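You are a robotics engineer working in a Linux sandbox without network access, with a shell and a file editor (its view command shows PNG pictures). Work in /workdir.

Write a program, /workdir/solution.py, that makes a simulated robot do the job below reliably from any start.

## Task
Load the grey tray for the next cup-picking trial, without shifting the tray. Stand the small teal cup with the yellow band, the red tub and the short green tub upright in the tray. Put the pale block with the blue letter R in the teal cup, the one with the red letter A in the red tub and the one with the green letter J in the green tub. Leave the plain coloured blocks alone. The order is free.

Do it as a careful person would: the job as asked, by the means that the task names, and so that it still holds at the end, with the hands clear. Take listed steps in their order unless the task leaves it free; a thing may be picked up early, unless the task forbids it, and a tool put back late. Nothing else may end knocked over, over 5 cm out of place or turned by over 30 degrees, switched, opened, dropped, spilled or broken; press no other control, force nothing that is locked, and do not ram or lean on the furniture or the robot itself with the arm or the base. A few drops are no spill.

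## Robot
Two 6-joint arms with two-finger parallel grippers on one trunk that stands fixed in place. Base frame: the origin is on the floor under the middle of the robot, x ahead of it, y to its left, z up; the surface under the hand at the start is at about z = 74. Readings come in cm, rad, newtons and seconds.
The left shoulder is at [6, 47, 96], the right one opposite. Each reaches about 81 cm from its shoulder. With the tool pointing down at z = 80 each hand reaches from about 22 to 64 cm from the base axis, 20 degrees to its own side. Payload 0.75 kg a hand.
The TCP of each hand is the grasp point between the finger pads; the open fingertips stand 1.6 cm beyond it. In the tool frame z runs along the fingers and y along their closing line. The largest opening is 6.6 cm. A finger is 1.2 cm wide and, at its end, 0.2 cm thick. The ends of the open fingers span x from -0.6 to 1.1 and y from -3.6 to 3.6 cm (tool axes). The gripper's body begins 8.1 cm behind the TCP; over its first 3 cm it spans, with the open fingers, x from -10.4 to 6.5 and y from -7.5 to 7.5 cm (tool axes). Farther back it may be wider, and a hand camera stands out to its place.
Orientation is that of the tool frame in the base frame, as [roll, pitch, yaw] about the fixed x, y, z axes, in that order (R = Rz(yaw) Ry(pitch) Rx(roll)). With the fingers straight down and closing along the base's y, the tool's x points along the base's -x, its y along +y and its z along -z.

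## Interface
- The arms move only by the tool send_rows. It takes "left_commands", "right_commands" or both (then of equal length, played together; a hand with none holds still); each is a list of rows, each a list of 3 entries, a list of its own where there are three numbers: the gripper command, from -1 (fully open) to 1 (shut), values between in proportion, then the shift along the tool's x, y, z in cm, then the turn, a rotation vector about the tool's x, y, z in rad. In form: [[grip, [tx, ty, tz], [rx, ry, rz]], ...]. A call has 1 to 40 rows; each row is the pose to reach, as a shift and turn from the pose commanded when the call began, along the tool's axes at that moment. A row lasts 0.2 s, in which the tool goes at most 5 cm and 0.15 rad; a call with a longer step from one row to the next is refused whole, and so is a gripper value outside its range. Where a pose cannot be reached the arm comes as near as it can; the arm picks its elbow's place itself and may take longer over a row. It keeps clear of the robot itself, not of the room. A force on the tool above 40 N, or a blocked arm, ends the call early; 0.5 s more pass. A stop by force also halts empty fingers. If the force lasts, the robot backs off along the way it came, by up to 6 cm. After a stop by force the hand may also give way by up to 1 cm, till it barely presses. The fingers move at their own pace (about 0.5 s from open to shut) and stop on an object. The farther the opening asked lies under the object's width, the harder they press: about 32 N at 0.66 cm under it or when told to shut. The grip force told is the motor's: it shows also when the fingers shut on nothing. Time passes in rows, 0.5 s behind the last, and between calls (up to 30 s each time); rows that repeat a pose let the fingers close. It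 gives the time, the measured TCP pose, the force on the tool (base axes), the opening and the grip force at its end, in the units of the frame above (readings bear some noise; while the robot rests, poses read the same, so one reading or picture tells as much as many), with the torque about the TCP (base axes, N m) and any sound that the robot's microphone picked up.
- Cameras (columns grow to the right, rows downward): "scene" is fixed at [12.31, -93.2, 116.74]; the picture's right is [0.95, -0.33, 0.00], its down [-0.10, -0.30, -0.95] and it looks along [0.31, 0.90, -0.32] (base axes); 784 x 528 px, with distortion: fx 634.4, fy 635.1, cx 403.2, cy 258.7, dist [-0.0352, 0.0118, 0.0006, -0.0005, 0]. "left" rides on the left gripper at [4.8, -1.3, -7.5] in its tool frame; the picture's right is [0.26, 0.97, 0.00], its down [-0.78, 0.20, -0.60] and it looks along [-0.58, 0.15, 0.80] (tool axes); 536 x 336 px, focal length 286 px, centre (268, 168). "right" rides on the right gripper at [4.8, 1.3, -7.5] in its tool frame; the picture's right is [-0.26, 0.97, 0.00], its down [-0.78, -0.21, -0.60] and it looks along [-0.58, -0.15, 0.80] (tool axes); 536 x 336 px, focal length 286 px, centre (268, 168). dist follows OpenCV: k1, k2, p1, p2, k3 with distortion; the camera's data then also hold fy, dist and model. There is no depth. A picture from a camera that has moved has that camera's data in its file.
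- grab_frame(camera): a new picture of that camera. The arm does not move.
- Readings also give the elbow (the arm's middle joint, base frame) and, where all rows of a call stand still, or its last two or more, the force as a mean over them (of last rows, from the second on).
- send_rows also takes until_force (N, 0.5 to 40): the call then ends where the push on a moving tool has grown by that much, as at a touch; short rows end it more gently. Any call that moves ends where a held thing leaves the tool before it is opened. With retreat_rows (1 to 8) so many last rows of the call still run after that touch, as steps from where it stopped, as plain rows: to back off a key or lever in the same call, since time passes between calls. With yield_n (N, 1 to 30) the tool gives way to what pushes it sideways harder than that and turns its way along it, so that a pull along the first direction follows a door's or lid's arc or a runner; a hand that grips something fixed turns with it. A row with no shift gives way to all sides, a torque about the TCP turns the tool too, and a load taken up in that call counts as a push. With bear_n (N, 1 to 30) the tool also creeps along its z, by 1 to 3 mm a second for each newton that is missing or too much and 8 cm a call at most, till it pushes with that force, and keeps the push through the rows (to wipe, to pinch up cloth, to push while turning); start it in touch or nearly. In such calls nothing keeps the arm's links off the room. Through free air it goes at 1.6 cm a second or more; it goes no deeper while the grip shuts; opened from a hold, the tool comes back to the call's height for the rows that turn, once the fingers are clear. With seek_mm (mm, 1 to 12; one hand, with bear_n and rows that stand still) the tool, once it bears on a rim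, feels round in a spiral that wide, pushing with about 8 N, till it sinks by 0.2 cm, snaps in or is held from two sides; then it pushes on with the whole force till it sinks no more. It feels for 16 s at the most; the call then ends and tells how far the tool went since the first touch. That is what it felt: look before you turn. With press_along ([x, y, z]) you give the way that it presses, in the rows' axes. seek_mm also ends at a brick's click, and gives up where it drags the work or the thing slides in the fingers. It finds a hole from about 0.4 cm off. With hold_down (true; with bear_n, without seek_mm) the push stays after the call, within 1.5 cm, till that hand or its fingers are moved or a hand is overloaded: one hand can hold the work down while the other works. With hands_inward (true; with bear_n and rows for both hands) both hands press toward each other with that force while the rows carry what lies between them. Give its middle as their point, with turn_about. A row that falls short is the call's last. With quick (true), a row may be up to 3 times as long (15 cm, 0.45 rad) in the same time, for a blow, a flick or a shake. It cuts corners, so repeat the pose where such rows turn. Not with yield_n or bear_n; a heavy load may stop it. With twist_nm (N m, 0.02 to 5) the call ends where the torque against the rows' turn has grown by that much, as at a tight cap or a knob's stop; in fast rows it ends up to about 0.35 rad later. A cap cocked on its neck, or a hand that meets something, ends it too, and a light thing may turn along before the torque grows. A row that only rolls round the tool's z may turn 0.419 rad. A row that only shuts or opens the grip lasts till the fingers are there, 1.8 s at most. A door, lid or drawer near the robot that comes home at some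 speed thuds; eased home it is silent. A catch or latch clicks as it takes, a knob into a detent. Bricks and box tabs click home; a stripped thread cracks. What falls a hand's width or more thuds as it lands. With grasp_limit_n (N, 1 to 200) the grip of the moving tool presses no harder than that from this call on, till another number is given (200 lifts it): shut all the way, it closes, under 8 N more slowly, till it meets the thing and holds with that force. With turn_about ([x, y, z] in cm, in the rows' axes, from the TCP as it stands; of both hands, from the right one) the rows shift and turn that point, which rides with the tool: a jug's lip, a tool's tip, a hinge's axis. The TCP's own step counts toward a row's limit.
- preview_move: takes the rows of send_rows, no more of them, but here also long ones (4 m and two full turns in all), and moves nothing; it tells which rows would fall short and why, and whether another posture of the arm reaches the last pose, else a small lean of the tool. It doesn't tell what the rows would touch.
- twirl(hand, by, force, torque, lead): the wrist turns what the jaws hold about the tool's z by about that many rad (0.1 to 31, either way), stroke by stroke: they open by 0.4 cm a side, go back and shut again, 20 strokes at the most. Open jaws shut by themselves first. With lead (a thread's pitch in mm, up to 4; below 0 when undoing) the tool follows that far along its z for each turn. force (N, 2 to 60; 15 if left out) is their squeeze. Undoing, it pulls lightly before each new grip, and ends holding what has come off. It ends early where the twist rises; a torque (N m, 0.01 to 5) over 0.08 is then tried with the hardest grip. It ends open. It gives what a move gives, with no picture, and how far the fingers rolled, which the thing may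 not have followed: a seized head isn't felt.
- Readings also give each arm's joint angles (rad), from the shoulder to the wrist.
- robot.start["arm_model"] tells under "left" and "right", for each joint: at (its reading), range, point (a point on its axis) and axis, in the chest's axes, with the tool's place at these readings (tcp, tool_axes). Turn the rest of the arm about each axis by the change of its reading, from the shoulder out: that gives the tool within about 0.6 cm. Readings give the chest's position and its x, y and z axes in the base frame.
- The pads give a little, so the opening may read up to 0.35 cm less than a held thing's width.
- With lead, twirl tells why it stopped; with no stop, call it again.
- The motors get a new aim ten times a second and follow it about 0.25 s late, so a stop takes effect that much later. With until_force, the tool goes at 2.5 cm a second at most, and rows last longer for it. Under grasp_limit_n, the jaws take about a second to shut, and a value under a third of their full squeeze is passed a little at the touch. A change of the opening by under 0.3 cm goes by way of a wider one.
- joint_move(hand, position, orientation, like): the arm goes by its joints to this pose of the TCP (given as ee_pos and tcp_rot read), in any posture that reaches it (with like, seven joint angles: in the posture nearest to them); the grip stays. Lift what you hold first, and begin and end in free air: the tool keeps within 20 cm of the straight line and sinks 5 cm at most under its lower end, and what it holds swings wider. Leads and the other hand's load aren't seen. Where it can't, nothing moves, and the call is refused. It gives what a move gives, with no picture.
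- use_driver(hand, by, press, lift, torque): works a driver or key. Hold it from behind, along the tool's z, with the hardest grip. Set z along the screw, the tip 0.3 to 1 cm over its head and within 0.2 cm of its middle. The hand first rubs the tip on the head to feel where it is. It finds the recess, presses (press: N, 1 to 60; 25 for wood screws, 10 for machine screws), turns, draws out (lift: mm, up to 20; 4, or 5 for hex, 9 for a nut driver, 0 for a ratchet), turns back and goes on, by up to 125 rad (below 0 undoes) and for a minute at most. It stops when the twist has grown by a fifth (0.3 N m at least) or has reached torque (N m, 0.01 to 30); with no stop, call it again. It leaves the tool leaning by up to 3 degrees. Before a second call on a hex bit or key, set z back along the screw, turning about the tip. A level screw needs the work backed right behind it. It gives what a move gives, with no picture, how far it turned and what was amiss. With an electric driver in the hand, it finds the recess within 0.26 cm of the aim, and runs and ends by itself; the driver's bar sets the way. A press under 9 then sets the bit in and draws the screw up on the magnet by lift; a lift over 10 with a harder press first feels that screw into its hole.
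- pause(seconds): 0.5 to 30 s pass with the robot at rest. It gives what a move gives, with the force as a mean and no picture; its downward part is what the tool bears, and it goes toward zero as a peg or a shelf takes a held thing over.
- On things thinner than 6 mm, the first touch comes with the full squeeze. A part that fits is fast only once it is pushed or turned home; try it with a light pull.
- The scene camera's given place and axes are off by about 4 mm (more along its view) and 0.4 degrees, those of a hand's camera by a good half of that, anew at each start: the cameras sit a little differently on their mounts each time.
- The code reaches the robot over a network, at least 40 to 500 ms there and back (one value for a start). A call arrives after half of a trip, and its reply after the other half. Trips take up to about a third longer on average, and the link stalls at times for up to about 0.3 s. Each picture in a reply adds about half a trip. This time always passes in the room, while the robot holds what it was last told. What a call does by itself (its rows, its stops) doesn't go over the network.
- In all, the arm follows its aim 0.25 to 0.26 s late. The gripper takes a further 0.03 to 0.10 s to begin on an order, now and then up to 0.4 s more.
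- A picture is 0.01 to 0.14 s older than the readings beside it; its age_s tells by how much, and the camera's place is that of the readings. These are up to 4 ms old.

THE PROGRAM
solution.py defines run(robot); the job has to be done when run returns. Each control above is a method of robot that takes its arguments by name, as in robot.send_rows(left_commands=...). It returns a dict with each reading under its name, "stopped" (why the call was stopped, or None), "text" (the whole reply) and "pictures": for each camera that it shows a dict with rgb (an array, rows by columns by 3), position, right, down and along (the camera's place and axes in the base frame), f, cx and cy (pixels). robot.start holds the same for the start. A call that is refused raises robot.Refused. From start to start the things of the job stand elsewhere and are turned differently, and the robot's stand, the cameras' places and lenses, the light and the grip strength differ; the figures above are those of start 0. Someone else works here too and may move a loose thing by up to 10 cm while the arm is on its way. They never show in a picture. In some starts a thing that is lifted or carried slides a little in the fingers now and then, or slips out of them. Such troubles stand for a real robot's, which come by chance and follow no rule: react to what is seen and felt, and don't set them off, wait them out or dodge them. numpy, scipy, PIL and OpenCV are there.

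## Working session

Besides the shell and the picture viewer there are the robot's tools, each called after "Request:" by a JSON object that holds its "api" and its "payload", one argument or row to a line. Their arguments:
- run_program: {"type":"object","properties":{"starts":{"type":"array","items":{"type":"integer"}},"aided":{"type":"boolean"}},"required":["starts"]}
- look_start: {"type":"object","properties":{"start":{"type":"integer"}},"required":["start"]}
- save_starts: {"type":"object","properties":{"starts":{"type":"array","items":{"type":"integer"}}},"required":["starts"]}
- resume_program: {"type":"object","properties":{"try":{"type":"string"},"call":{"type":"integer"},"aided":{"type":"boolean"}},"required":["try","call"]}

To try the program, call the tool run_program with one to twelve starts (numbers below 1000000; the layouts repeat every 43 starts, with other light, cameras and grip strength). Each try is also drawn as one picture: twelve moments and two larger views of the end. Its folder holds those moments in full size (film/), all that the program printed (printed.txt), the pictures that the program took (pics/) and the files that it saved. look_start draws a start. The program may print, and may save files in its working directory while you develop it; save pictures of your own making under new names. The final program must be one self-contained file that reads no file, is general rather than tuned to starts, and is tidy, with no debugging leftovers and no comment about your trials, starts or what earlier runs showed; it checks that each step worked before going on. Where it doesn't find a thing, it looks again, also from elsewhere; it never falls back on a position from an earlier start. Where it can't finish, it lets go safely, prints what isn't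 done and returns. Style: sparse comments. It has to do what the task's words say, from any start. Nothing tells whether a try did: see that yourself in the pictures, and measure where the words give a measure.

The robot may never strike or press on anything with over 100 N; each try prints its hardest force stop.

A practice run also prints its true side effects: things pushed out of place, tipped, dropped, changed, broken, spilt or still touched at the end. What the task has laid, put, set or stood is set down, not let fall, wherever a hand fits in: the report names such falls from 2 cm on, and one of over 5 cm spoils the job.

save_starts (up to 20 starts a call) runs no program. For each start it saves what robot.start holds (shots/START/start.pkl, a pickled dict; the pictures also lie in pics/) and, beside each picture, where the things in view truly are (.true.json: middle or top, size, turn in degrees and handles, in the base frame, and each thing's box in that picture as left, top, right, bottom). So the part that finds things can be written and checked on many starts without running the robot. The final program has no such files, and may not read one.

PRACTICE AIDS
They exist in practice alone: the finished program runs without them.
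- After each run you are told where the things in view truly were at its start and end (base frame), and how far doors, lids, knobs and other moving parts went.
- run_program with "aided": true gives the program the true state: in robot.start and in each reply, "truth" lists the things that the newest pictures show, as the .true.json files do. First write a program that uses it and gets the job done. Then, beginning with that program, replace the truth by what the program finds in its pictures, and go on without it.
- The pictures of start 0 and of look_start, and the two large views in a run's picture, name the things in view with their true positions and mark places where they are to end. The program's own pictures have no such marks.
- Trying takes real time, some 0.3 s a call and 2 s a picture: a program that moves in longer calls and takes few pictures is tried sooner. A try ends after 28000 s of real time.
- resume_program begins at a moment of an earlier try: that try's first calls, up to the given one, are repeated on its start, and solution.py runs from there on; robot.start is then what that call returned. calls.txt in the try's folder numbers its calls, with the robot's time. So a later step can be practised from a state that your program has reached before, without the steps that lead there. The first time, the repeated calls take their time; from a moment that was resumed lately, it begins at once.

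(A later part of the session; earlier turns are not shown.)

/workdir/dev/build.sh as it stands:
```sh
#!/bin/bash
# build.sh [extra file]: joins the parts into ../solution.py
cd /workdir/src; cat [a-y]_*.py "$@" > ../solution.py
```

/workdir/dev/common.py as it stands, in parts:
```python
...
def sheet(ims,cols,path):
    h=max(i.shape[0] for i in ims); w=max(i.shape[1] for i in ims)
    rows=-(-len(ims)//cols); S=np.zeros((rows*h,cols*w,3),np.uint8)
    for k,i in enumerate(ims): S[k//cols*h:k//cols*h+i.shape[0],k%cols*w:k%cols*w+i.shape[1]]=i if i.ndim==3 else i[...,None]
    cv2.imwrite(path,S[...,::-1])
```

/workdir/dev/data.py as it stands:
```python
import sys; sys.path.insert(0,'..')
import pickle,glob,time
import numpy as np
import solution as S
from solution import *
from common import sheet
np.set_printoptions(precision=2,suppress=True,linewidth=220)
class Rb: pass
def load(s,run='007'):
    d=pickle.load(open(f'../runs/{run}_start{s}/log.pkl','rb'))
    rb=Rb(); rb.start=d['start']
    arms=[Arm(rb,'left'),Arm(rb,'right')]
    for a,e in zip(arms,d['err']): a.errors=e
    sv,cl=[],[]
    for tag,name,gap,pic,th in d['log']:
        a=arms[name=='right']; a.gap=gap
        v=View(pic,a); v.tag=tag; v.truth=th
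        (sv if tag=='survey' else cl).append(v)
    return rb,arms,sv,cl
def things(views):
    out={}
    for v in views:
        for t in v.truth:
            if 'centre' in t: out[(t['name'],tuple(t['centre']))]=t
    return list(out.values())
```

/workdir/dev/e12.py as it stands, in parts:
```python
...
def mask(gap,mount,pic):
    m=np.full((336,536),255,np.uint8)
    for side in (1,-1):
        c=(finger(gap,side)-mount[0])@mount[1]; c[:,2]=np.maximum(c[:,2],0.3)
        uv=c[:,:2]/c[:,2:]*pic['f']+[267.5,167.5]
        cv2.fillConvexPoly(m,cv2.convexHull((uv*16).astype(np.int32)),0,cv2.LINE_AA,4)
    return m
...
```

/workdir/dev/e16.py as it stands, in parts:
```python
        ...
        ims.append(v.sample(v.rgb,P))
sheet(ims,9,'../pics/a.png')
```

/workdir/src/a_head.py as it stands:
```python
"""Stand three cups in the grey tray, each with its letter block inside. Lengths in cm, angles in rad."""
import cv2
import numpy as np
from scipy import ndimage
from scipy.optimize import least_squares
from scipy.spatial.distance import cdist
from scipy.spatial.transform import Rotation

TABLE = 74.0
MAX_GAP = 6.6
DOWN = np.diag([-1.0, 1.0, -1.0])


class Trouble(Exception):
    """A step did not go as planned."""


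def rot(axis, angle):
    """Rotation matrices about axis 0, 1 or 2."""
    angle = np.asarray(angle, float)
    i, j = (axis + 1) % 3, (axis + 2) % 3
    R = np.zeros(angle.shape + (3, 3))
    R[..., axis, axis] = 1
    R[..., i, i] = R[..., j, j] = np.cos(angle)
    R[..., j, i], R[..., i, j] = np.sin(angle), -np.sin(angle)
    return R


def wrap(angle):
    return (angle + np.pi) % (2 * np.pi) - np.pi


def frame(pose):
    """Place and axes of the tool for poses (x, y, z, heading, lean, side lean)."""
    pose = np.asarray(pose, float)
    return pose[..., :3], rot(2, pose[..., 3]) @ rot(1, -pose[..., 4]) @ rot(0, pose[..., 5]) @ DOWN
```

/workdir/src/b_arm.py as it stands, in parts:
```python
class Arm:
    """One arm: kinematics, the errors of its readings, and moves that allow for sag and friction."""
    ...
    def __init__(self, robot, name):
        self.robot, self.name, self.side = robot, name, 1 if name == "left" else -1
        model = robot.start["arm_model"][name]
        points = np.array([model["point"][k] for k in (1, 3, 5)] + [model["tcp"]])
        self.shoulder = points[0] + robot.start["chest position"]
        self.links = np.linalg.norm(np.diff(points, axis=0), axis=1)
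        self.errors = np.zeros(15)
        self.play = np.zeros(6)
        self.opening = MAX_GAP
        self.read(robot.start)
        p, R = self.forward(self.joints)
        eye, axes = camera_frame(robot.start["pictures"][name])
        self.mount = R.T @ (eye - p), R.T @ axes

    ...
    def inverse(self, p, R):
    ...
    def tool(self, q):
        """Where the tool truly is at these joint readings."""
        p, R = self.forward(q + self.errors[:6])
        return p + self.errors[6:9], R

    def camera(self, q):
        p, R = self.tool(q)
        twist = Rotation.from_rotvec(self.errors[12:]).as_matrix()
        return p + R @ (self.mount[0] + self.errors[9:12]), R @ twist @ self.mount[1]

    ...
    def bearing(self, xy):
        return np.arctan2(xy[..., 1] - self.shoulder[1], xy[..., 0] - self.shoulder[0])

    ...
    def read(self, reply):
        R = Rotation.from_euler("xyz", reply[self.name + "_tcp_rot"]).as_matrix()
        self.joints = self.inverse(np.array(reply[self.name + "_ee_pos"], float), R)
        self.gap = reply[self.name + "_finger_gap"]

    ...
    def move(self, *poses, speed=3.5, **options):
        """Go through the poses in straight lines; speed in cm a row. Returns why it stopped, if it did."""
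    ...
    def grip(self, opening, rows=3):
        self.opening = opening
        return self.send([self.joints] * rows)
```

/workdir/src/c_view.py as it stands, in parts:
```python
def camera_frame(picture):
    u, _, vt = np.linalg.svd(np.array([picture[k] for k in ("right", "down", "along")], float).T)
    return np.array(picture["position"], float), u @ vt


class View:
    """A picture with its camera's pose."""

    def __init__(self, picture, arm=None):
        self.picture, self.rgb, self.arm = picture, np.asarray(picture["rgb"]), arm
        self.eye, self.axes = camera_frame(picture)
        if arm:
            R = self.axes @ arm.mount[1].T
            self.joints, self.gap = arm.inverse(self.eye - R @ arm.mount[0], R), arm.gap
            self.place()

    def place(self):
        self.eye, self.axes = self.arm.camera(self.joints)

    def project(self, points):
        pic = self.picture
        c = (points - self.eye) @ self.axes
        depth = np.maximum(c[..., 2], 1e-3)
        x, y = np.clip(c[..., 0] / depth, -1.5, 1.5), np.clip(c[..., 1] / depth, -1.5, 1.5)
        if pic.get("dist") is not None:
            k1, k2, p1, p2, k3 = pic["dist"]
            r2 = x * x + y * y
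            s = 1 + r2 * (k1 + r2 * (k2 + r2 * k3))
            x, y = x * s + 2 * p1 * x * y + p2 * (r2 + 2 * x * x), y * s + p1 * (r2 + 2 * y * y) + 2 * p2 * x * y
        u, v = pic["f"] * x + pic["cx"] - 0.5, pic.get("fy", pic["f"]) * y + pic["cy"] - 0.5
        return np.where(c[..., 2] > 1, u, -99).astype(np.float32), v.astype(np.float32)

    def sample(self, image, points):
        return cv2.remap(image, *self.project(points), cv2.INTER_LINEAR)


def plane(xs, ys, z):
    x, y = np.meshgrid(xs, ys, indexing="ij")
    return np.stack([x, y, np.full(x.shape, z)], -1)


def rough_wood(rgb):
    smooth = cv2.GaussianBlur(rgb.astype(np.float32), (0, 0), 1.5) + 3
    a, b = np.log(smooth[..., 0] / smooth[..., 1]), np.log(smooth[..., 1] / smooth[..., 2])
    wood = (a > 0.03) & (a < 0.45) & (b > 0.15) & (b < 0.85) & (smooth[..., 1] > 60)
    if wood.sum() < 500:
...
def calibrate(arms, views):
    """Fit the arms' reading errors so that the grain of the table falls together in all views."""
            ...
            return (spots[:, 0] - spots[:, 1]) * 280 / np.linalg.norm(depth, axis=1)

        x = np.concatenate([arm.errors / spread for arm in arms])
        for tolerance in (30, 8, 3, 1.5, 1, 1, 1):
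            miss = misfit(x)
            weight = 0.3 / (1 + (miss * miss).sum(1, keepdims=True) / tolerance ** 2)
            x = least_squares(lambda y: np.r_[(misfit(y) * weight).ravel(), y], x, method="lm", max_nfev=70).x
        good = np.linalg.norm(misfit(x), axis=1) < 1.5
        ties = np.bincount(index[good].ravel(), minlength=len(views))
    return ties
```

View /workdir/pics/a.png

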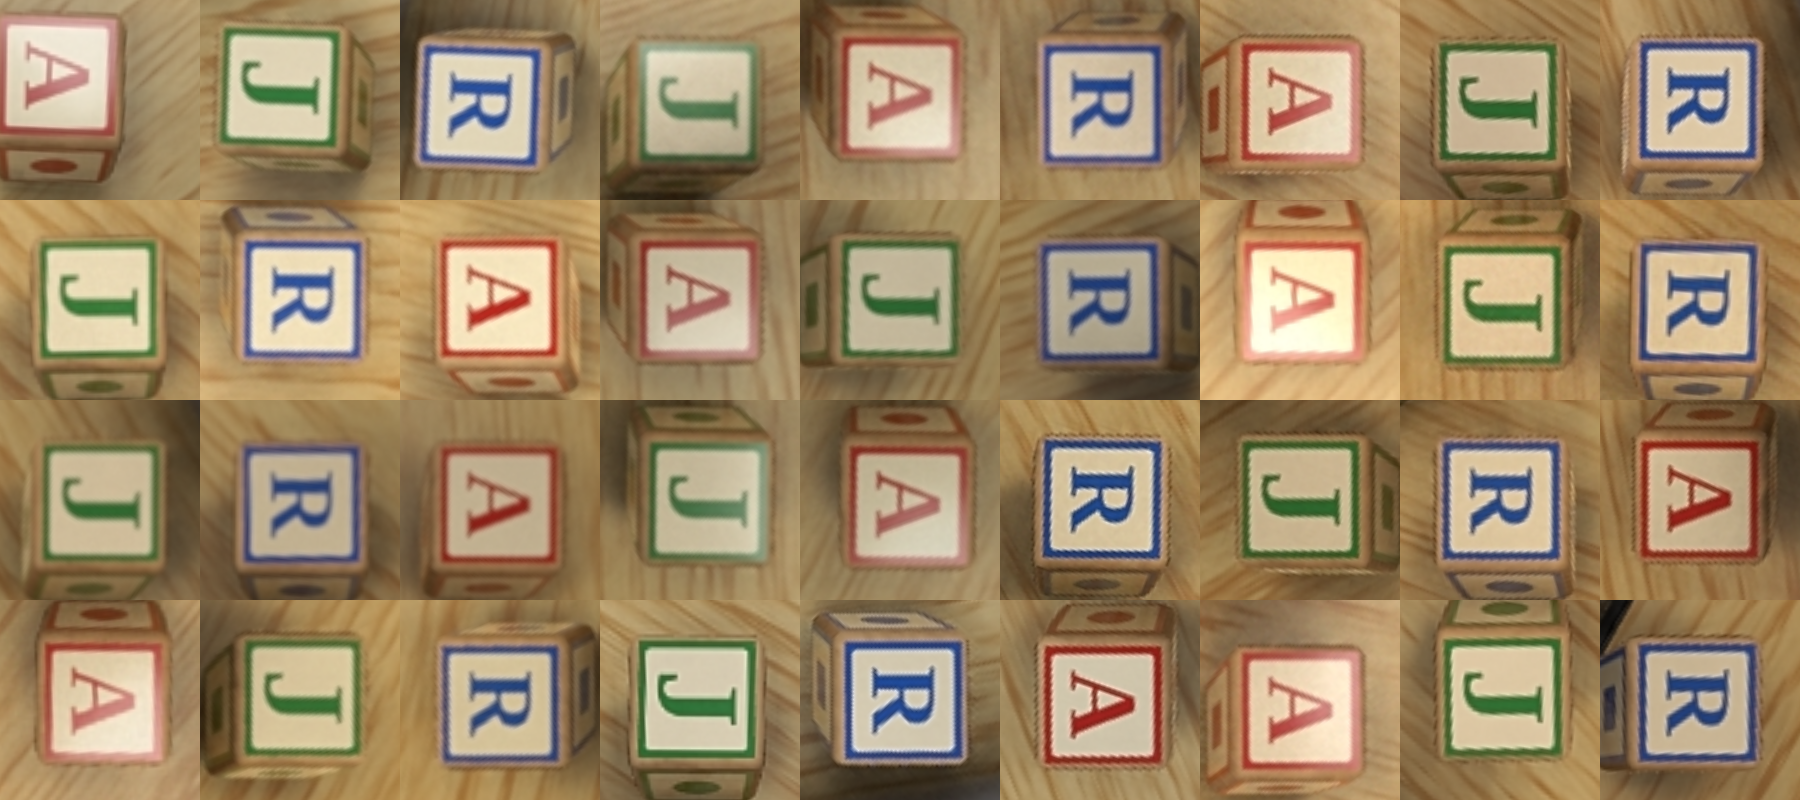

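```bash
cd /workdir/src && python - <<'EOF'
s=open('c_view.py').read()
a=s.index('class View:'); b=s.index('def plane(')
s=s[:a]+'''class View:
    """A new picture of an arm's camera, with its pose and a mask of what the hand leaves clear."""

    FINGER = np.array([(x, y, z) for z, xs, ys in ((1.6, (-0.1, 0.7), (0, 0.3)), (-3.8, (-2.6, 1.8), (0.7, 3.2)),
                                                   (-6, (-2.6, 2.6), (0.6, 2.7))) for x in xs for y in ys])

    def __init__(self, arm, picture=None):
        self.arm, self.gap = arm, arm.gap
        self.picture = picture or arm.robot.grab_frame(camera=arm.name)["pictures"][arm.name]
        self.rgb = np.asarray(self.picture["rgb"])
        eye, axes = camera_frame(self.picture)
        R = axes @ arm.mount[1].T
        self.joints = arm.inverse(eye - R @ arm.mount[0], R)
        self.place()

    def place(self):
        self.eye, self.axes = self.arm.camera(self.joints)

    def project(self, points):
        c = ((points - self.eye) @ self.axes).astype(np.float32)
        scale = self.picture["f"] / np.maximum(c[..., 2], 0.3)
        return c[..., 0] * scale + (self.picture["cx"] - 0.5), c[..., 1] * scale + (self.picture["cy"] - 0.5)

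    def sample(self, image, points):
        return cv2.remap(image, *self.project(points), cv2.INTER_LINEAR)

    def hide(self, corners):
        """Mask the convex body with these corners."""
        outline = cv2.convexHull(np.stack(self.project(corners), -1).astype(np.int32))
        cv2.fillConvexPoly(self.maps[3], outline, 0)
        cv2.polylines(self.maps[3], [outline], True, 0, 9)

    @cached_property
    def maps(self):
        """Red less green, green less blue, log whiteness, and the mask."""
        r, g, b = cv2.split(cv2.GaussianBlur(self.rgb * self.arm.balance, (0, 0), 0.5).astype(np.float32))
        total = r + g + b + 10
        self.maps = [(r - g) / total, (g - b) / total, np.log(np.minimum(np.minimum(r, g), b) + 20), np.ones_like(r)]
        p, R = self.arm.tool(self.joints)
        for side in (-1, 1):
            self.hide(p + (self.FINGER + [0, self.gap / 2, 0]) * [1, side, 1] @ R.T)
        return self.maps

    def colours(self, points):
        """The maps at these points; the mask comes as a weight that fades with distance."""
        pixels = self.project(points)
        u, w, white, clear = (cv2.remap(image, *pixels, cv2.INTER_LINEAR) for image in self.maps)
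        return u, w, white, clear * 900 / (600 + ((points - self.eye) ** 2).sum(-1))


'''+s[b:]
s=s.replace('''        ties = np.bincount(index[good].ravel(), minlength=len(views))
    return ties
''','''        ties = np.bincount(index[good].ravel(), minlength=len(views))
    for arm in arms:
        wood = np.concatenate([view.rgb[rough_wood(view.rgb)] for view in views if view.arm is arm])
        arm.balance = WOOD / np.median(wood, axis=0)
    return ties
''')
open('c_view.py','w').write(s)
s=open('a_head.py').read()
s=s.replace('import cv2\n','from functools import cached_property\nfrom itertools import permutations, product\n\nimport cv2\n').replace('DOWN = np','WOOD = np.array([200.0, 168.0, 112.0])\nDOWN = np')
s+='''def ramp(value, low, high):
    return np.clip((value - low) / (high - low), 0, 1)


def grid(*axes):
    return np.stack(np.meshgrid(*axes, indexing="ij"), -1).reshape(-1, len(axes)).astype(float)


def ring(radius, z, count):
    turn = np.arange(count) * 2 * np.pi / count
    return np.stack([radius * np.cos(turn), radius * np.sin(turn), np.full(count, z)], -1)


def outline(half_x, half_y, z, count, span=1.0):
    """Points on the four sides of a rectangle."""
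    along = np.linspace(-span, span, count)
    return np.r_[grid([-half_x, half_x], along * half_y, [z]), grid(along * half_x, [-half_y, half_y], [z])]


'''
open('a_head.py','w').write(s)
s=open('b_arm.py').read()
s=s.replace("        self.play = np.zeros(6)\n        self.opening","        self.balance = np.ones(3)\n        self.play = np.zeros(6)\n        self.opening")
open('b_arm.py','w').write(s)
EOF
cat > d_things.py <<'EOF'
PAINT = {
    "red": lambda u, w: ramp(u - 0.8 * w, 0.05, 0.15),
    "green": lambda u, w: ramp(0.6 * w - u, 0.05, 0.12) * ramp(w, 0.05, 0.1) * ramp(u, 0.035, 0.01),
    "teal": lambda u, w: ramp(-u - 0.8 * np.abs(w), -0.02, 0.05) * ramp(-u, 0.02, 0.06),
    "grey": lambda u, w: ramp(np.hypot(u, w + 0.01), 0.065, 0.035),
    "cream": lambda u, w: ramp(w, 0.1, 0.075) * ramp(w, 0.015, 0.035) * ramp(np.abs(u - 0.5 * w), 0.06, 0.03),
    "wood": lambda u, w: ramp(w, 0.04, 0.07) * ramp(w, 0.24, 0.2) * ramp(np.abs(u - 0.6 * w), 0.075, 0.05),
}
INK = {"red": lambda u, w: u - 0.6 * w, "green": lambda u, w: 0.6 * w - u, "blue": lambda u, w: 0.03 - 0.8 * (u + w)}


class Thing:
    """A thing of the job. Its place is the middle of its top face: x, y, z and turn."""

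    def __init__(self, name, colour, height):
        self.name, self.colour, self.height = name, colour, height
        self.place = None

    def fit(self, views, p, R, rough=False):
        """How well the views show the thing in each pose, from 0 to 1."""
        def body(points):
            return p[:, None] + points @ np.swapaxes(R, -1, -2)

        sums = sum(np.array([[(sign * weight).mean(-1), weight.mean(-1)]
                             for sign, weight in self.signs(view, body, rough)]) for view in views)
        return np.prod(sums[:, 0] / (sums[:, 1] + self.DOUBT), axis=0)

    def fit_upright(self, views, places, rough=False):
        parts = np.array_split(places, len(places) // 2000 + 1)
        return np.concatenate([self.fit(views, part[:, :3], rot(2, part[:, 3]), rough) for part in parts])

    def search(self, views, floor, around=None, radius=0.0):
        """The best upright place in the views, on the whole table or around a spot, and its fit."""
        low, high = (WORK_AREA[0], WORK_AREA[1]) if around is None else (around[:2] - radius, around[:2] + radius)
        places = grid(*(np.arange(a, b + 0.01, self.STEP) for a, b in zip(low, high)), [0], self.ROUGH_TURNS)
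        places[:, 2] = floor(places) + self.height
        hints, found = self.fit_upright(views, places, rough=True), []
        for _ in range(self.GUESSES):
            best = places[hints.argmax()]
            hints[np.linalg.norm(places[:, :2] - best[:2], axis=1) < 2.5] = -1
            found.append(self.refine(views, best))
        return max(found, key=lambda pair: pair[1])

    def refine(self, views, place):
        for step, count, turns in self.STAGES:
            shifts = step * np.arange(-count, count + 1)
            places = place + grid(shifts, shifts, [0], turns)
            fits = self.fit_upright(views, places)
            place = places[fits.argmax()]
        return place, fits.max()


class Cup(Thing):
    RADIUS, DOUBT, STEP, GUESSES, ROUGH_TURNS = 3.3, 0.03, 0.8, 3, [0]
    STAGES = (0.13, 8, [0]), (0.035, 4, [0])

    def signs(self, view, body, rough):
        """Paint inside and outside the lip, grey further in, and the white ridge of the rim."""
        count = 12 if rough else 32
        middle, lip = body(np.zeros((1, 3))), body(ring(1, 0, count))
        sight = view.eye - middle
        facing = (((lip - middle) * sight).sum(-1) - self.RADIUS) / np.linalg.norm(sight, axis=-1)
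        near, far = np.maximum(facing, 0), np.maximum(-facing, 0)
        band, wall, inside = (view.colours(body(ring(r, z, count))) for r, z in ((3.1, -0.55), (3.3, -0.6), (3.1, -1.7)))
        paint = PAINT[self.colour]
        yield np.c_[paint(*band[:2]), paint(*wall[:2])], 4 * np.c_[band[3] * far, wall[3] * near / 2]
        yield PAINT["grey"](*inside[:2]), 4 * inside[3] * far
        if not rough:
            inner, rim, outer = (view.colours(body(ring(r, 0, count))) for r in (2.98, 3.23, 3.48))
            yield ramp(rim[2] - (inner[2] + outer[2] + np.maximum(inner[2], outer[2])) / 3, -0.1, 0.4), rim[3]


class Block(Thing):
    RADIUS, DOUBT, STEP, GUESSES, ROUGH_TURNS = 2.4, 0.1, 0.6, 5, [0]
    STAGES = (0.18, 5, np.arange(9) * np.pi / 18), (0.07, 2, np.arange(-2, 3) * 0.05), (0.025, 2, np.arange(-2, 3) * 0.015)

    def signs(self, view, body, rough):
        """A frame of ink round a pale field with a mark in the same ink."""
        ink = INK[self.colour]
        u, w, _, weight = view.colours(body(np.r_[ring(0.3, 0, 4), ring(0.65, 0, 7)]))
        yield np.minimum(3 * ramp(ink(u, w), 0.015, 0.08).mean(-1, keepdims=True), 1), weight
        u, w, white, weight = view.colours(body(ring(1.05, 0, 12) if rough else outline(1.08, 1.08, 0, 5, 0.9)))
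        yield ramp(w, 0.115, 0.08) * ramp(np.hypot(u - 0.02, w - 0.05), 0.14, 0.07), weight
        if rough:
            yield PAINT["cream"](u, w), weight
        else:
            line, beyond = (view.colours(body(outline(half, half, 0, 5, 1 / half))) for half in (1.37, 1.68))
            yield ramp(ink(*line[:2]) - np.maximum(ink(u, w), ink(*beyond[:2])), -0.01, 0.07) ** 0.7, line[3]
            yield np.tanh(np.maximum(white - line[2], 0) * 3), line[3]


class Tray(Thing):
    HALF = np.array([15.0, 12.0])
    DOUBT, STEP, GUESSES, ROUGH_TURNS = 0.05, 2.5, 2, np.arange(12) * np.pi / 12
    STAGES = (0.6, 3, np.arange(-3, 4) * 0.05), (0.2, 3, np.arange(-3, 4) * 0.015)

    def signs(self, view, body, rough):
        """Grey just inside the rim and wood just outside."""
        count = 5 if rough else 12
        for margin in (2.0,) if rough else (1.3, 0.35):
            inner, outer = (body(outline(*(self.HALF + m), 0, count, 0.8)) for m in (-margin, margin))
            facing = ((outer - inner) * (view.eye - outer)).sum(-1) > 0
            outer[..., 2] -= self.height * facing
            inner, outer = view.colours(inner), view.colours(outer)
            yield PAINT["grey"](*inner[:2]) * PAINT["wood"](*outer[:2]), np.minimum(inner[3], outer[3])


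EOF
sed -i 's/^WOOD = /WORK_AREA = np.array([[14.0, -62.0], [76.0, 42.0]])\nWOOD = /' a_head.py
cd ../dev; ./build.sh
python - <<'EOF'
s=open('data.py').read()
s=s.replace("v=View(pic,a)","v=View(a,pic)").replace("    return rb,arms","""    for a in arms: a.balance=WOOD/np.median(np.concatenate([v.rgb[rough_wood(v.rgb)][::20] for v in sv if v.arm is a]),0)
    return rb,arms""")
open('data.py','w').write(s)
EOF
cat > e17.py <<'EOF'
from data import *
ss=[int(x) for x in sys.argv[1:]] or range(12)
for s in ss:
    rb,arms,sv,cl=load(s)
    T=things(sv); fl=lambda p:TABLE
    obs=[(Tray('grey tray','grey',3.5)),Cup('small cup','teal',8.1),Cup('red tomato tub','red',8.1),Cup('green bean tub','green',5.6)]+[Block('letter block',c,3.4) for c in ('blue','red','green')]
    print('start',s)
    for o in obs:
        t0=time.time(); allf=[]; ref=o.refine
        o.refine=lambda v,p:(allf.append(ref(v,p)),allf[-1])[1]
        p,f=o.search(sv,fl); dt=time.time()-t0
        t=min([t for t in T if t['name']==o.name],key=lambda t:np.linalg.norm(np.array(t['centre'])[:2]-p[:2]))
        per=np.pi if o.name=='grey tray' else np.pi/2
        dy=np.degrees((p[3]-np.radians(t['yaw'])+per/2)%per-per/2)*(not isinstance(o,Cup))
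        sec=max([g for q,g in allf if np.linalg.norm(q[:2]-p[:2])>3]+[0])
        rank=int(np.argmax([np.linalg.norm(q[:2]-p[:2])<.5 for q,g in allf]))
        c=[o.search([v],fl,v.arm.tool(v.joints)[0],12) for v in cl] if o.name!='grey tray' else []
        good=[(np.round(q[:2]-p[:2],2).tolist(),round(float(g),2)) for q,g in c if np.linalg.norm(q[:2]-p[:2])<1]
        bad=max([g for q,g in c if np.linalg.norm(q[:2]-p[:2])>=1]+[0])
        print(f'  {o.name[:6]:6s} {o.colour:5s} err',p[:2]-t['centre'][:2],f'{dy:.1f} fit {f:.2f} second {sec:.2f} rank {rank} t {dt:.1f} close',good,f'bad {bad:.2f}')
EOF
python e17.py 0 1 5
```

```text
start 0
  grey t grey  err [ 0.2 -0.8] -2.0 fit 0.87 second 0.00 rank 0 t 1.8 close [] bad 0.00
  small  teal  err [-0.24 -0.94] -0.0 fit 0.80 second 0.02 rank 0 t 1.3 close [([0.01, -0.06], 0.82)] bad 0.11
  red to red   err [ 0.83 -0.79] -0.0 fit 0.74 second 0.04 rank 0 t 1.3 close [([0.04, -0.01], 0.84)] bad 0.06
  green  green err [-0.46 -0.61] -0.0 fit 0.68 second 0.04 rank 0 t 1.3 close [([0.01, -0.06], 0.83)] bad 0.03
  letter blue  err [ 0.24 -0.5 ] -2.0 fit 0.26 second 0.02 rank 0 t 1.8 close [([0.06, 0.07], 0.54), ([0.02, 0.05], 0.63)] bad 0.05
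  letter red   err [ 0.95 -0.33] -1.1 fit 0.65 second 0.03 rank 0 t 1.7 close [([0.05, -0.03], 0.58)] bad 0.11
  letter green err [ 0.14 -0.27] -2.0 fit 0.41 second 0.03 rank 0 t 1.7 close [([0.06, 0.05], 0.65)] bad 0.07
start 1
  grey t grey  err [-0.1 -0.2] 0.0 fit 0.91 second 0.00 rank 0 t 1.7 close [] bad 0.00
  small  teal  err [-0.09 -0.37] 0.0 fit 0.76 second 0.00 rank 0 t 1.2 close [([0.04, 0.04], 0.83)] bad 0.02
  red to red   err [ 0.01 -0.07] 0.0 fit 0.74 second 0.00 rank 0 t 1.2 close [([0.01, -0.06], 0.83)] bad 0.03
  green  green err [-0.1  -0.33] -0.0 fit 0.77 second 0.04 rank 0 t 1.2 close [([0.08, 0.07], 0.84)] bad 0.03
  letter blue  err [-0.15 -0.2 ] 0.7 fit 0.31 second 0.02 rank 0 t 1.7 close [([0.14, 0.05], 0.62)] bad 0.05
  letter red   err [-0.05 -0.02] -0.7 fit 0.56 second 0.04 rank 0 t 1.7 close [([0.06, -0.16], 0.6)] bad 0.13
  letter green err [-0.12 -0.09] -0.1 fit 0.48 second 0.02 rank 0 t 1.7 close [([0.09, -0.08], 0.55)] bad 0.10
start 5
  grey t grey  err [-0.2 -0.2] -0.7 fit 0.84 second 0.00 rank 0 t 1.8 close [] bad 0.00
  small  teal  err [-0.13 -0.1 ] 0.0 fit 0.79 second 0.00 rank 0 t 1.2 close [([0.04, -0.05], 0.83)] bad 0.02
  red to red   err [ 0.11 -0.06] -0.0 fit 0.77 second 0.03 rank 0 t 1.1 close [([0.02, -0.06], 0.85), ([0.1, 0.04], 0.87)] bad 0.00
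  green  green err [-0.1 -0.1] -0.0 fit 0.79 second 0.01 rank 0 t 1.3 close [([0.03, 0.06], 0.83)] bad 0.03
  letter blue  err [-0.07 -0.12] -2.6 fit 0.23 second 0.03 rank 0 t 1.4 close [([-0.01, 0.03], 0.64)] bad 0.07
  letter red   err [ 0.07 -0.03] -0.3 fit 0.61 second 0.02 rank 0 t 1.5 close [([-0.01, -0.08], 0.58)] bad 0.18
  letter green err [-0.06  0.01] 0.1 fit 0.54 second 0.03 rank 0 t 1.6 close [([0.02, 0.0], 0.65)] bad 0.07
```

```bash
cd /workdir/dev && (python e17.py 2 3 4 6 > /tmp/o1 & python e17.py 7 8 9 10 11 > /tmp/o2; wait); cat /tmp/o1 /tmp/o2 | cut -c1-170
```

```text
start 2
  grey t grey  err [-0.5  0.1] 0.0 fit 0.88 second 0.00 rank 0 t 1.9 close [] bad 0.00
  small  teal  err [-0.43 -0.03] -0.0 fit 0.73 second 0.01 rank 0 t 1.3 close [([0.04, -0.01], 0.78)] bad 0.02
  red to red   err [-0.36 -0.06] -0.0 fit 0.86 second 0.08 rank 0 t 1.4 close [([0.07, -0.08], 0.87)] bad 0.02
  green  green err [-0.43 -0.03] -0.0 fit 0.73 second 0.05 rank 0 t 1.4 close [([0.07, -0.03], 0.81)] bad 0.03
  letter blue  err [-0.42 -0.  ] -0.9 fit 0.34 second 0.02 rank 0 t 1.9 close [([0.06, -0.02], 0.58), ([0.07, -0.02], 0.64)] bad 0.08
  letter red   err [-0.37 -0.03] -0.1 fit 0.67 second 0.04 rank 0 t 1.5 close [([0.03, -0.07], 0.62)] bad 0.09
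  letter green err [-0.43  0.  ] 0.6 fit 0.58 second 0.03 rank 0 t 1.6 close [([0.05, -0.02], 0.65)] bad 0.04
start 3
  grey t grey  err [ 0.1 -0.2] 0.0 fit 0.90 second 0.00 rank 0 t 1.8 close [] bad 0.00
  small  teal  err [ 0.07 -0.31] 0.0 fit 0.78 second 0.00 rank 0 t 1.3 close [([0.03, 0.1], 0.82)] bad 0.02
  red to red   err [ 0.28 -0.24] 0.0 fit 0.81 second 0.06 rank 0 t 1.2 close [([0.04, -0.08], 0.74)] bad 0.00
  green  green err [ 0.06 -0.25] -0.0 fit 0.68 second 0.03 rank 0 t 1.3 close [([-0.01, 0.04], 0.83)] bad 0.03
  letter blue  err [ 0.04 -0.15] -0.1 fit 0.28 second 0.02 rank 0 t 1.9 close [([0.05, 0.0], 0.62)] bad 0.05
  letter red   err [ 0.17 -0.21] -0.0 fit 0.62 second 0.04 rank 0 t 1.8 close [([-0.03, 0.07], 0.64)] bad 0.13
  letter green err [ 0.1  -0.17] 0.0 fit 0.49 second 0.03 rank 0 t 2.1 close [([-0.03, 0.03], 0.65), ([0.05, 0.0], 0.44)] bad 0.07
start 4
  grey t grey  err [0.3 0.1] 0.0 fit 0.90 second 0.00 rank 0 t 1.8 close [] bad 0.00
  small  teal  err [0.24 0.1 ] 0.0 fit 0.69 second 0.00 rank 0 t 1.4 close [([0.07, -0.02], 0.81)] bad 0.05
  red to red   err [0.23 0.1 ] 0.0 fit 0.76 second 0.08 rank 0 t 1.2 close [([0.05, -0.01], 0.86)] bad 0.00
  green  green err [0.26 0.11] -0.0 fit 0.75 second 0.04 rank 0 t 1.3 close [([0.07, 0.0], 0.83), ([0.07, -0.05], 0.84), ([0.19, 0.02], 0.31)] bad 0.03
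  letter blue  err [0.27 0.11] 0.9 fit 0.37 second 0.01 rank 0 t 2.0 close [([-0.01, 0.03], 0.54), ([-0.0, 0.04], 0.62)] bad 0.05
  letter red   err [0.26 0.1 ] -0.1 fit 0.63 second 0.06 rank 0 t 1.5 close [([0.0, -0.01], 0.61)] bad 0.14
  letter green err [0.29 0.12] 0.1 fit 0.45 second 0.03 rank 0 t 1.7 close [([-0.06, -0.01], 0.38), ([-0.01, 0.0], 0.64), ([-0.0, -0.03], 0.62)] bad 0.06
start 6
  grey t grey  err [ 0.4 -0.1] 0.0 fit 0.91 second 0.00 rank 0 t 2.0 close [] bad 0.00
  small  teal  err [ 0.43 -0.08] -0.0 fit 0.76 second 0.00 rank 0 t 1.3 close [([-0.04, -0.01], 0.82)] bad 0.04
  red to red   err [ 0.44 -0.13] 0.0 fit 0.70 second 0.00 rank 0 t 1.2 close [([0.03, -0.06], 0.84)] bad 0.01
  green  green err [ 0.44 -0.1 ] -0.0 fit 0.59 second 0.00 rank 0 t 1.1 close [([0.02, -0.02], 0.81)] bad 0.01
  letter blue  err [ 0.41 -0.14] -0.0 fit 0.25 second 0.02 rank 3 t 1.7 close [([-0.3, -0.65], 0.11), ([-0.01, -0.05], 0.62)] bad 0.06
  letter red   err [ 0.43 -0.15] -0.1 fit 0.48 second 0.01 rank 0 t 1.8 close [([-0.03, -0.06], 0.65)] bad 0.27
  letter green err [ 0.43 -0.15] 0.0 fit 0.30 second 0.03 rank 0 t 1.7 close [([-0.01, -0.02], 0.65), ([-0.04, -0.01], 0.53)] bad 0.11
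start 7
  grey t grey  err [-0.7 -0.2] 0.0 fit 0.84 second 0.00 rank 0 t 1.9 close [] bad 0.00
  small  teal  err [-0.87 -0.17] -0.0 fit 0.78 second 0.00 rank 0 t 1.4 close [([-0.62, 0.08], 0.14), ([-0.02, -0.02], 0.79)] bad 0.00
  red to red   err [-0.53 -0.11] 0.0 fit 0.82 second 0.04 rank 0 t 1.3 close [([-0.01, -0.03], 0.85)] bad 0.05
  green  green err [-0.82 -0.1 ] 0.0 fit 0.81 second 0.00 rank 0 t 1.3 close [([0.02, -0.01], 0.81)] bad 0.02
  letter blue  err [-0.75 -0.11] -0.9 fit 0.40 second 0.01 rank 3 t 1.9 close [([-0.0, 0.0], 0.65)] bad 0.13
  letter red   err [-0.58 -0.08] -0.7 fit 0.59 second 0.01 rank 0 t 1.8 close [([0.01, -0.03], 0.64), ([0.04, -0.08], 0.61)] bad 0.10
  letter green err [-0.62 -0.09] -1.0 fit 0.63 second 0.06 rank 0 t 1.7 close [([0.01, -0.05], 0.56)] bad 0.06
start 8
  grey t grey  err [0.5 0. ] 0.0 fit 0.91 second 0.00 rank 0 t 1.8 close [] bad 0.00
  small  teal  err [ 0.43 -0.13] 0.0 fit 0.75 second 0.00 rank 0 t 1.3 close [([-0.05, 0.03], 0.81)] bad 0.02
  red to red   err [ 0.5  -0.11] 0.0 fit 0.73 second 0.02 rank 0 t 1.4 close [([-0.05, -0.0], 0.85)] bad 0.02
  green  green err [ 0.51 -0.16] -0.0 fit 0.78 second 0.05 rank 0 t 1.2 close [([0.0, 0.02], 0.84)] bad 0.02
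  letter blue  err [ 0.46 -0.15] -0.1 fit 0.37 second 0.03 rank 0 t 1.8 close [([0.05, 0.01], 0.64), ([0.09, -0.01], 0.6)] bad 0.07
  letter red   err [ 0.49 -0.13] -0.9 fit 0.70 second 0.01 rank 0 t 2.0 close [([-0.0, 0.05], 0.49), ([0.02, -0.01], 0.65)] bad 0.05
  letter green err [ 0.49 -0.13] -0.0 fit 0.51 second 0.02 rank 0 t 2.1 close [([0.02, 0.02], 0.65), ([0.0, 0.03], 0.61)] bad 0.06
start 9
  grey t grey  err [-0.1 -0.2] -0.9 fit 0.85 second 0.00 rank 0 t 1.7 close [] bad 0.00
  small  teal  err [-0.26 -0.1 ] -0.0 fit 0.80 second 0.00 rank 0 t 1.3 close [([0.03, -0.04], 0.81)] bad 0.00
  red to red   err [-0.1  -0.17] 0.0 fit 0.77 second 0.07 rank 0 t 1.3 close [([0.04, -0.01], 0.85)] bad 0.07
  green  green err [-0.3  -0.04] -0.0 fit 0.75 second 0.04 rank 0 t 1.3 close [([0.09, 0.02], 0.81)] bad 0.03
  letter blue  err [-0.25  0.01] 1.6 fit 0.22 second 0.01 rank 0 t 1.7 close [([0.03, -0.01], 0.62)] bad 0.06
  letter red   err [-0.13 -0.11] 0.1 fit 0.50 second 0.01 rank 0 t 1.6 close [([0.05, 0.01], 0.6)] bad 0.07
  letter green err [-0.17 -0.07] -0.0 fit 0.43 second 0.02 rank 0 t 1.7 close [([-0.01, 0.05], 0.64)] bad 0.10
start 10
  grey t grey  err [ 0.3 -0.5] 0.0 fit 0.87 second 0.00 rank 0 t 1.8 close [] bad 0.00
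  small  teal  err [ 0.37 -0.31] -0.0 fit 0.81 second 0.01 rank 0 t 1.2 close [([0.04, -0.04], 0.81)] bad 0.02
  red to red   err [ 0.5  -0.09] 0.0 fit 0.77 second 0.06 rank 0 t 1.2 close [([-0.0, -0.08], 0.82)] bad 0.01
  green  green err [ 0.3  -0.23] 0.0 fit 0.74 second 0.04 rank 0 t 1.2 close [([0.12, -0.03], 0.81)] bad 0.03
  letter blue  err [ 0.4  -0.17] 0.0 fit 0.57 second 0.02 rank 0 t 1.7 close [([0.01, -0.6], 0.17), ([0.05, 0.03], 0.64), ([0.1, -0.0], 0.36)] bad 0.04
  letter red   err [ 0.42 -0.15] -0.7 fit 0.79 second 0.01 rank 0 t 1.5 close [([0.02, 0.09], 0.64)] bad 0.12
  letter green err [ 0.34 -0.19] 0.9 fit 0.63 second 0.02 rank 0 t 1.8 close [([0.07, 0.09], 0.64)] bad 0.05
start 11
  grey t grey  err [0.2 0.4] 0.0 fit 0.88 second 0.00 rank 0 t 1.9 close [] bad 0.00
  small  teal  err [0.47 0.29] 0.0 fit 0.83 second 0.02 rank 0 t 1.1 close [([-0.0, 0.02], 0.82)] bad 0.06
  red to red   err [0.1  0.27] -0.0 fit 0.82 second 0.06 rank 0 t 1.0 close [([0.03, -0.04], 0.85), ([0.07, -0.02], 0.74)] bad 0.02
  green  green err [0.33 0.19] -0.0 fit 0.81 second 0.04 rank 0 t 1.2 close [([-0.03, 0.06], 0.84), ([-0.05, 0.3], 0.21), ([-0.79, -0.34], 0.1)] bad 0.02
  letter blue  err [0.27 0.11] 0.0 fit 0.37 second 0.02 rank 0 t 1.3 close [([0.04, 0.08], 0.64)] bad 0.06
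  letter red   err [0.09 0.22] 0.1 fit 0.75 second 0.03 rank 0 t 1.6 close [([0.01, -0.03], 0.62)] bad 0.12
  letter green err [0.25 0.23] 0.9 fit 0.52 second 0.02 rank 0 t 1.6 close [([0.01, 0.04], 0.64)] bad 0.10
```

```bash
cd /workdir/dev && cat > e18.py <<'EOF'
from data import *
def terms(o,views,pl,rough):
    p,R=pl[None,:3],rot(2,pl[None,3]); body=lambda P:p[:,None]+P@np.swapaxes(R,-1,-2)
    sums=sum(np.array([[(a*w).mean(-1),w.mean(-1)] for a,w in o.signs(v,body,rough)]) for v in views)
    return (sums[:,0]/(sums[:,1]+o.DOUBT))[:,0]
ims=[]; fl=lambda p:TABLE
def crop(v,p):
    g=np.arange(-4,4,.05); return v.sample(v.rgb,plane(g,g,0)@rot(2,p[3]).T+p[:3])
for s in (0,5,6,7,9):
    rb,arms,sv,cl=load(s)
    for c in ('blue','red','green'):
        o=Block('b',c,3.4); p,f=o.search(sv,fl)
        print(s,c,terms(o,sv,p,True),terms(o,sv,p,False))
        if c=='blue':
            ims+= [crop(v,p) for v in sv if v.colours(p[None,None,:3])[3].max()>0][:6]
        for v in cl:
            q,g=o.search([v],fl,v.arm.tool(v.joints)[0],12)
            if g>.11 and np.linalg.norm(q[:2]-p[:2])>1: print('   false',g,terms(o,[v],q,False)); im=crop(v,q); cv2.rectangle(im,(52,52),(108,108),(255,0,255)); ims.append(im)
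sheet(ims,11,'../pics/a.png')
EOF
python e18.py
```

```text
0 blue [0.89 0.95 0.81] [0.89 0.95 0.43 0.71]
0 red [0.95 0.95 0.94] [0.95 0.95 0.81 0.9 ]
   false 0.11488073352233824 [0.9  0.69 0.41 0.45]
0 green [0.89 0.94 0.73] [0.89 0.95 0.59 0.81]
5 blue [0.95 0.95 0.63] [0.95 0.95 0.33 0.79]
5 red [0.96 0.96 0.77] [0.96 0.96 0.73 0.9 ]
   false 0.17787248415478155 [0.32 0.9  0.7  0.88]
5 green [0.96 0.95 0.82] [0.96 0.96 0.66 0.89]
6 blue [0.93 0.96 0.48] [0.93 0.96 0.4  0.69]
6 red [0.95 0.95 0.94] [0.95 0.95 0.61 0.86]
   false 0.2711924956784552 [0.5  0.9  0.72 0.83]
6 green [0.94 0.94 0.93] [0.94 0.93 0.43 0.8 ]
   false 0.11374907428018913 [0.83 0.86 0.4  0.4 ]
7 blue [0.95 0.95 0.54] [0.95 0.95 0.56 0.78]
   false 0.1330249434323897 [0.87 0.75 0.49 0.41]
7 red [0.93 0.93 0.93] [0.93 0.93 0.77 0.88]
7 green [0.95 0.94 0.84] [0.95 0.95 0.77 0.9 ]
9 blue [0.94 0.94 0.6 ] [0.94 0.94 0.33 0.74]
9 red [0.89 0.93 0.93] [0.89 0.93 0.7  0.86]
9 green [0.94 0.94 0.85] [0.94 0.95 0.56 0.86]
```

View /workdir/pics/a.png

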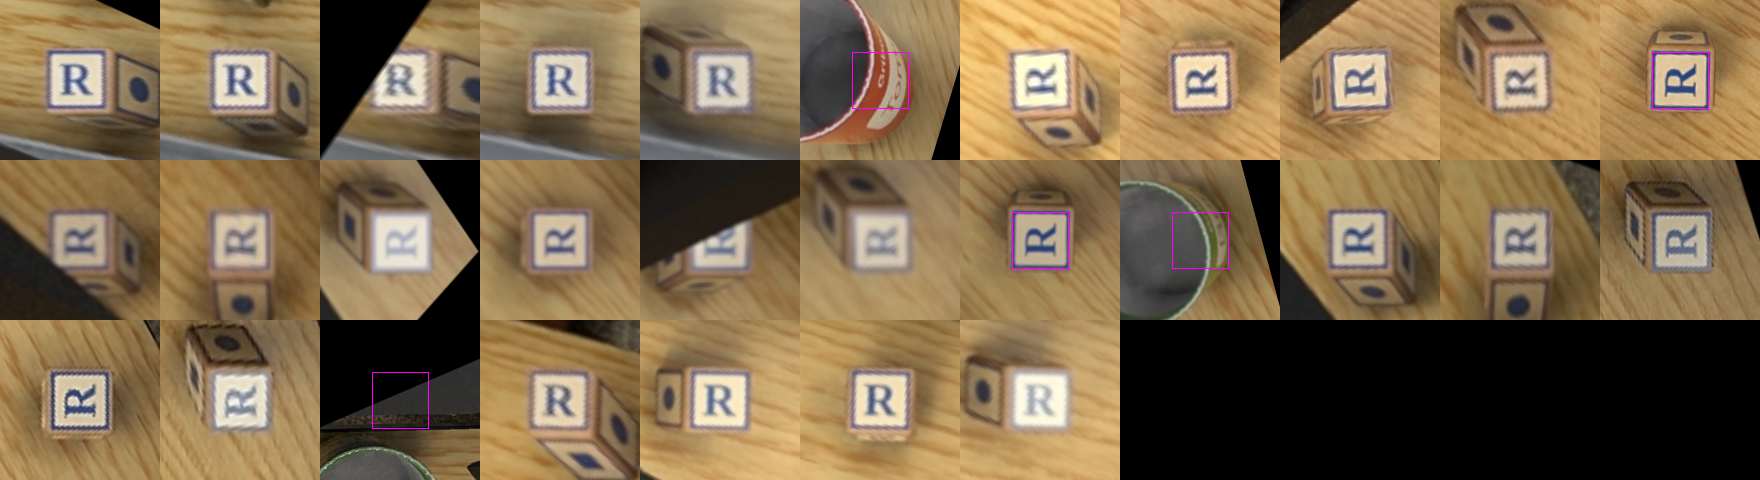

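```bash
cd /workdir/src && python - <<'EOF'
s=open('d_things.py').read()
s=s.replace('INK = {"red": lambda u, w: u - 0.6 * w, "green": lambda u, w: 0.6 * w - u, "blue": lambda u, w: 0.03 - 0.8 * (u + w)}',
'INK = {"red": lambda u, w: u - 0.6 * np.abs(w), "green": lambda u, w: 0.6 * w - u, "blue": lambda u, w: 0.05 - w - 0.2 * u}')
open('d_things.py','w').write(s)
EOF
cd ../dev; ./build.sh; (python e17.py 0 5 6 > /tmp/o1 & python e17.py 1 7 9 > /tmp/o2; wait); cat /tmp/o1 /tmp/o2 | grep letter | cut -c1-170
cat > x3.py <<'EOF'
import pickle
SURVEY = {
    "left": [(25, 5, 104, -0.3, -0.2, -0.2), (29, 21, 105, -0.3, -0.4, 0), (36, 26, 96, 0.4, -0.2, 0.2),
             (39, 12, 101, -0.5, -0.2, -0.2), (46, 13, 94, -0.6, 0.1, 0), (40, 5, 99, -2.4, -0.3, 0.2),
             (35, 26, 101, -1.8, -0.3, 0.1)],
    "right": [(30, -42, 105, 0.1, -0.4, 0.1), (47, -35, 101, -0.3, -0.3, 0), (37, -29, 95, -0.5, -0.2, 0),
              (31, -17, 105, 0.3, -0.4, 0.2), (51, -28, 96, 0.8, 0, -0.1), (45, -18, 101, 2.4, -0.3, -0.1),
              (25, -46, 103, 1.5, -0.3, 0)]}
def pose_for(P,h,lean,side,depth):
    R=frame([0,0,0,h,lean,0])[1]
    off=np.array([0.3,side*3.2,1.6-depth/2/np.cos(lean)])+R[2]*depth/2
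    return np.r_[P[:3]-R@off,h,lean,0]
def run(robot):
    np.set_printoptions(precision=2,suppress=True)
    arms=[Arm(robot,'left'),Arm(robot,'right')]; log=[]; views=[]
    def park(a): a.move((28,44*a.side,104,0,0,0))
    def shot(a,tag,name=None):
        f=robot.grab_frame(camera=a.name); v=View(a,f['pictures'][a.name])
        log.append((tag,a.name,a.gap,v.picture,f['truth']))
        if name:
            tp=a.pose
            t=min([t for t in f['truth'] if t['name']==name] or [dict(centre=[0,0,0],tilt=-1)],key=lambda t:np.linalg.norm(np.array(t['centre'])[:2]-tp[:2]))
            print(tag,'gap',a.gap,t['centre'],'tilt',t['tilt'],'pose',tp)
        return v
    park(arms[1])
    for a in arms:
        for p in SURVEY[a.name]:
            s=a.move(p); views.append(shot(a,'survey'))
        park(a)
    calibrate(arms,views)
    err=[a.errors.copy() for a in arms]
    fl=lambda p:TABLE
    red=Cup('red tomato tub','red',8.1); A=Block('letter block','red',3.4)
    for o in (red,A): o.place,f=o.search(views,fl)
    a=arms[0]; up=np.array([0,0,1,0,0,0.])
    def look(o,h,lean=0):
        a.move(np.r_[o.place[:2]-4.5*np.array([np.cos(h),np.sin(h)]),89,h,lean,0])
        o.place,f=o.search([shot(a,'look',o.name)],fl,o.place,12); print('   found',o.place,round(f,2))
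    def go(p,**k):
        s=a.move(p,**k)
        if s: print('STOP',s)
    for lean,depth in ((0,2.2),(0.35,2.2),(0.55,2.0),(0.75,1.8),(0.55,1.4)):
        h=a.bearing(red.place); look(red,h)
        g=pose_for(red.place,h,lean,1,depth)
        a.opening=3.0; go(g+up*5); go(g,speed=1.2); a.grip(0,2); shot(a,f'shut {lean} {depth}',red.name)
        go(g+up*5,speed=1.5); shot(a,'lifted',red.name)
        g2=pose_for(red.place,h+0.5,lean,1,depth)
        go(g2+up*5); go(g+up*5); shot(a,'swung',red.name)
        go(g-up*0.1,speed=1.0); shot(a,'down',red.name)
        a.grip(2.6,2); go(g+up*5,speed=1.5); a.opening=MAX_GAP
    b=a.bearing(A.place); look(A,b)
    h=b+(A.place[3]-b+np.pi/4)%(np.pi/2)-np.pi/4
    g=pose_for(A.place,h,0,0,1.1); a.opening=5.2
    go(g+up*5); go(g,speed=1.2); a.grip(0,2); shot(a,'shut',A.name); go(g+up*10,speed=2); shot(a,'lifted',A.name)
    h=a.bearing(red.place); g=pose_for(red.place+[0,0,-0.4,0],h,0,0,1.1)
    go(g+up*5); shot(a,'over',A.name); go(g,speed=1); shot(a,'in',A.name); shot(a,'in',red.name)
    a.grip(3.9,3); shot(a,'released',A.name); go(g+up*7,speed=1.5); a.grip(MAX_GAP); shot(a,'after',red.name)
    pickle.dump(dict(log=log,err=err,start=robot.start),open('log.pkl','wb'))
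EOF
./build.sh ../dev/x3.py
```

```text
  letter blue  err [ 0.24 -0.5 ] -1.1 fit 0.37 second 0.02 rank 0 t 1.8 close [([0.06, 0.07], 0.55), ([0.02, 0.05], 0.63)] bad 0.05
  letter red   err [ 0.95 -0.33] -1.1 fit 0.65 second 0.03 rank 0 t 1.8 close [([0.05, -0.03], 0.58)] bad 0.11
  letter green err [ 0.14 -0.27] -2.0 fit 0.41 second 0.03 rank 0 t 1.8 close [([0.06, 0.05], 0.65)] bad 0.07
  letter blue  err [-0.07 -0.09] -0.9 fit 0.41 second 0.03 rank 0 t 1.7 close [([-0.01, 0.01], 0.64)] bad 0.07
  letter red   err [ 0.07 -0.03] -0.3 fit 0.61 second 0.02 rank 0 t 1.8 close [([-0.01, -0.08], 0.58)] bad 0.11
  letter green err [-0.06  0.01] 0.1 fit 0.54 second 0.03 rank 0 t 1.8 close [([0.02, 0.0], 0.65)] bad 0.07
  letter blue  err [19.35 -4.29] 2.4 fit 0.02 second 0.02 rank 2 t 3.3 close [] bad 0.62
  letter red   err [ 0.43 -0.15] -0.1 fit 0.48 second 0.01 rank 0 t 3.5 close [([-0.03, -0.06], 0.65)] bad 0.07
  letter green err [ 0.43 -0.15] 0.0 fit 0.30 second 0.03 rank 0 t 1.8 close [([-0.01, -0.02], 0.65), ([-0.04, -0.01], 0.53)] bad 0.11
  letter blue  err [-0.15 -0.2 ] -0.1 fit 0.44 second 0.00 rank 0 t 1.7 close [([0.14, 0.05], 0.62)] bad 0.05
  letter red   err [-0.05 -0.02] -0.7 fit 0.56 second 0.03 rank 0 t 1.8 close [([0.06, -0.16], 0.6)] bad 0.08
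  letter green err [-0.12 -0.09] -0.1 fit 0.48 second 0.02 rank 0 t 1.7 close [([0.09, -0.08], 0.55)] bad 0.10
  letter blue  err [-7.66  9.02] 3.9 fit 0.02 second 0.02 rank 3 t 1.8 close [] bad 0.65
  letter red   err [-0.58 -0.08] -0.7 fit 0.59 second 0.01 rank 0 t 1.8 close [([0.01, -0.03], 0.64), ([0.04, -0.08], 0.61)] bad 0.10
  letter green err [-0.62 -0.09] -1.0 fit 0.63 second 0.06 rank 0 t 1.8 close [([0.01, -0.05], 0.56)] bad 0.06
  letter blue  err [-0.25 -0.02] -0.1 fit 0.36 second 0.02 rank 0 t 2.5 close [([0.04, 0.02], 0.62)] bad 0.05
  letter red   err [-0.13 -0.11] 0.1 fit 0.50 second 0.01 rank 0 t 3.7 close [([0.05, 0.01], 0.6)] bad 0.07
  letter green err [-0.17 -0.07] -0.0 fit 0.43 second 0.02 rank 0 t 2.0 close [([-0.01, 0.05], 0.64)] bad 0.10
```

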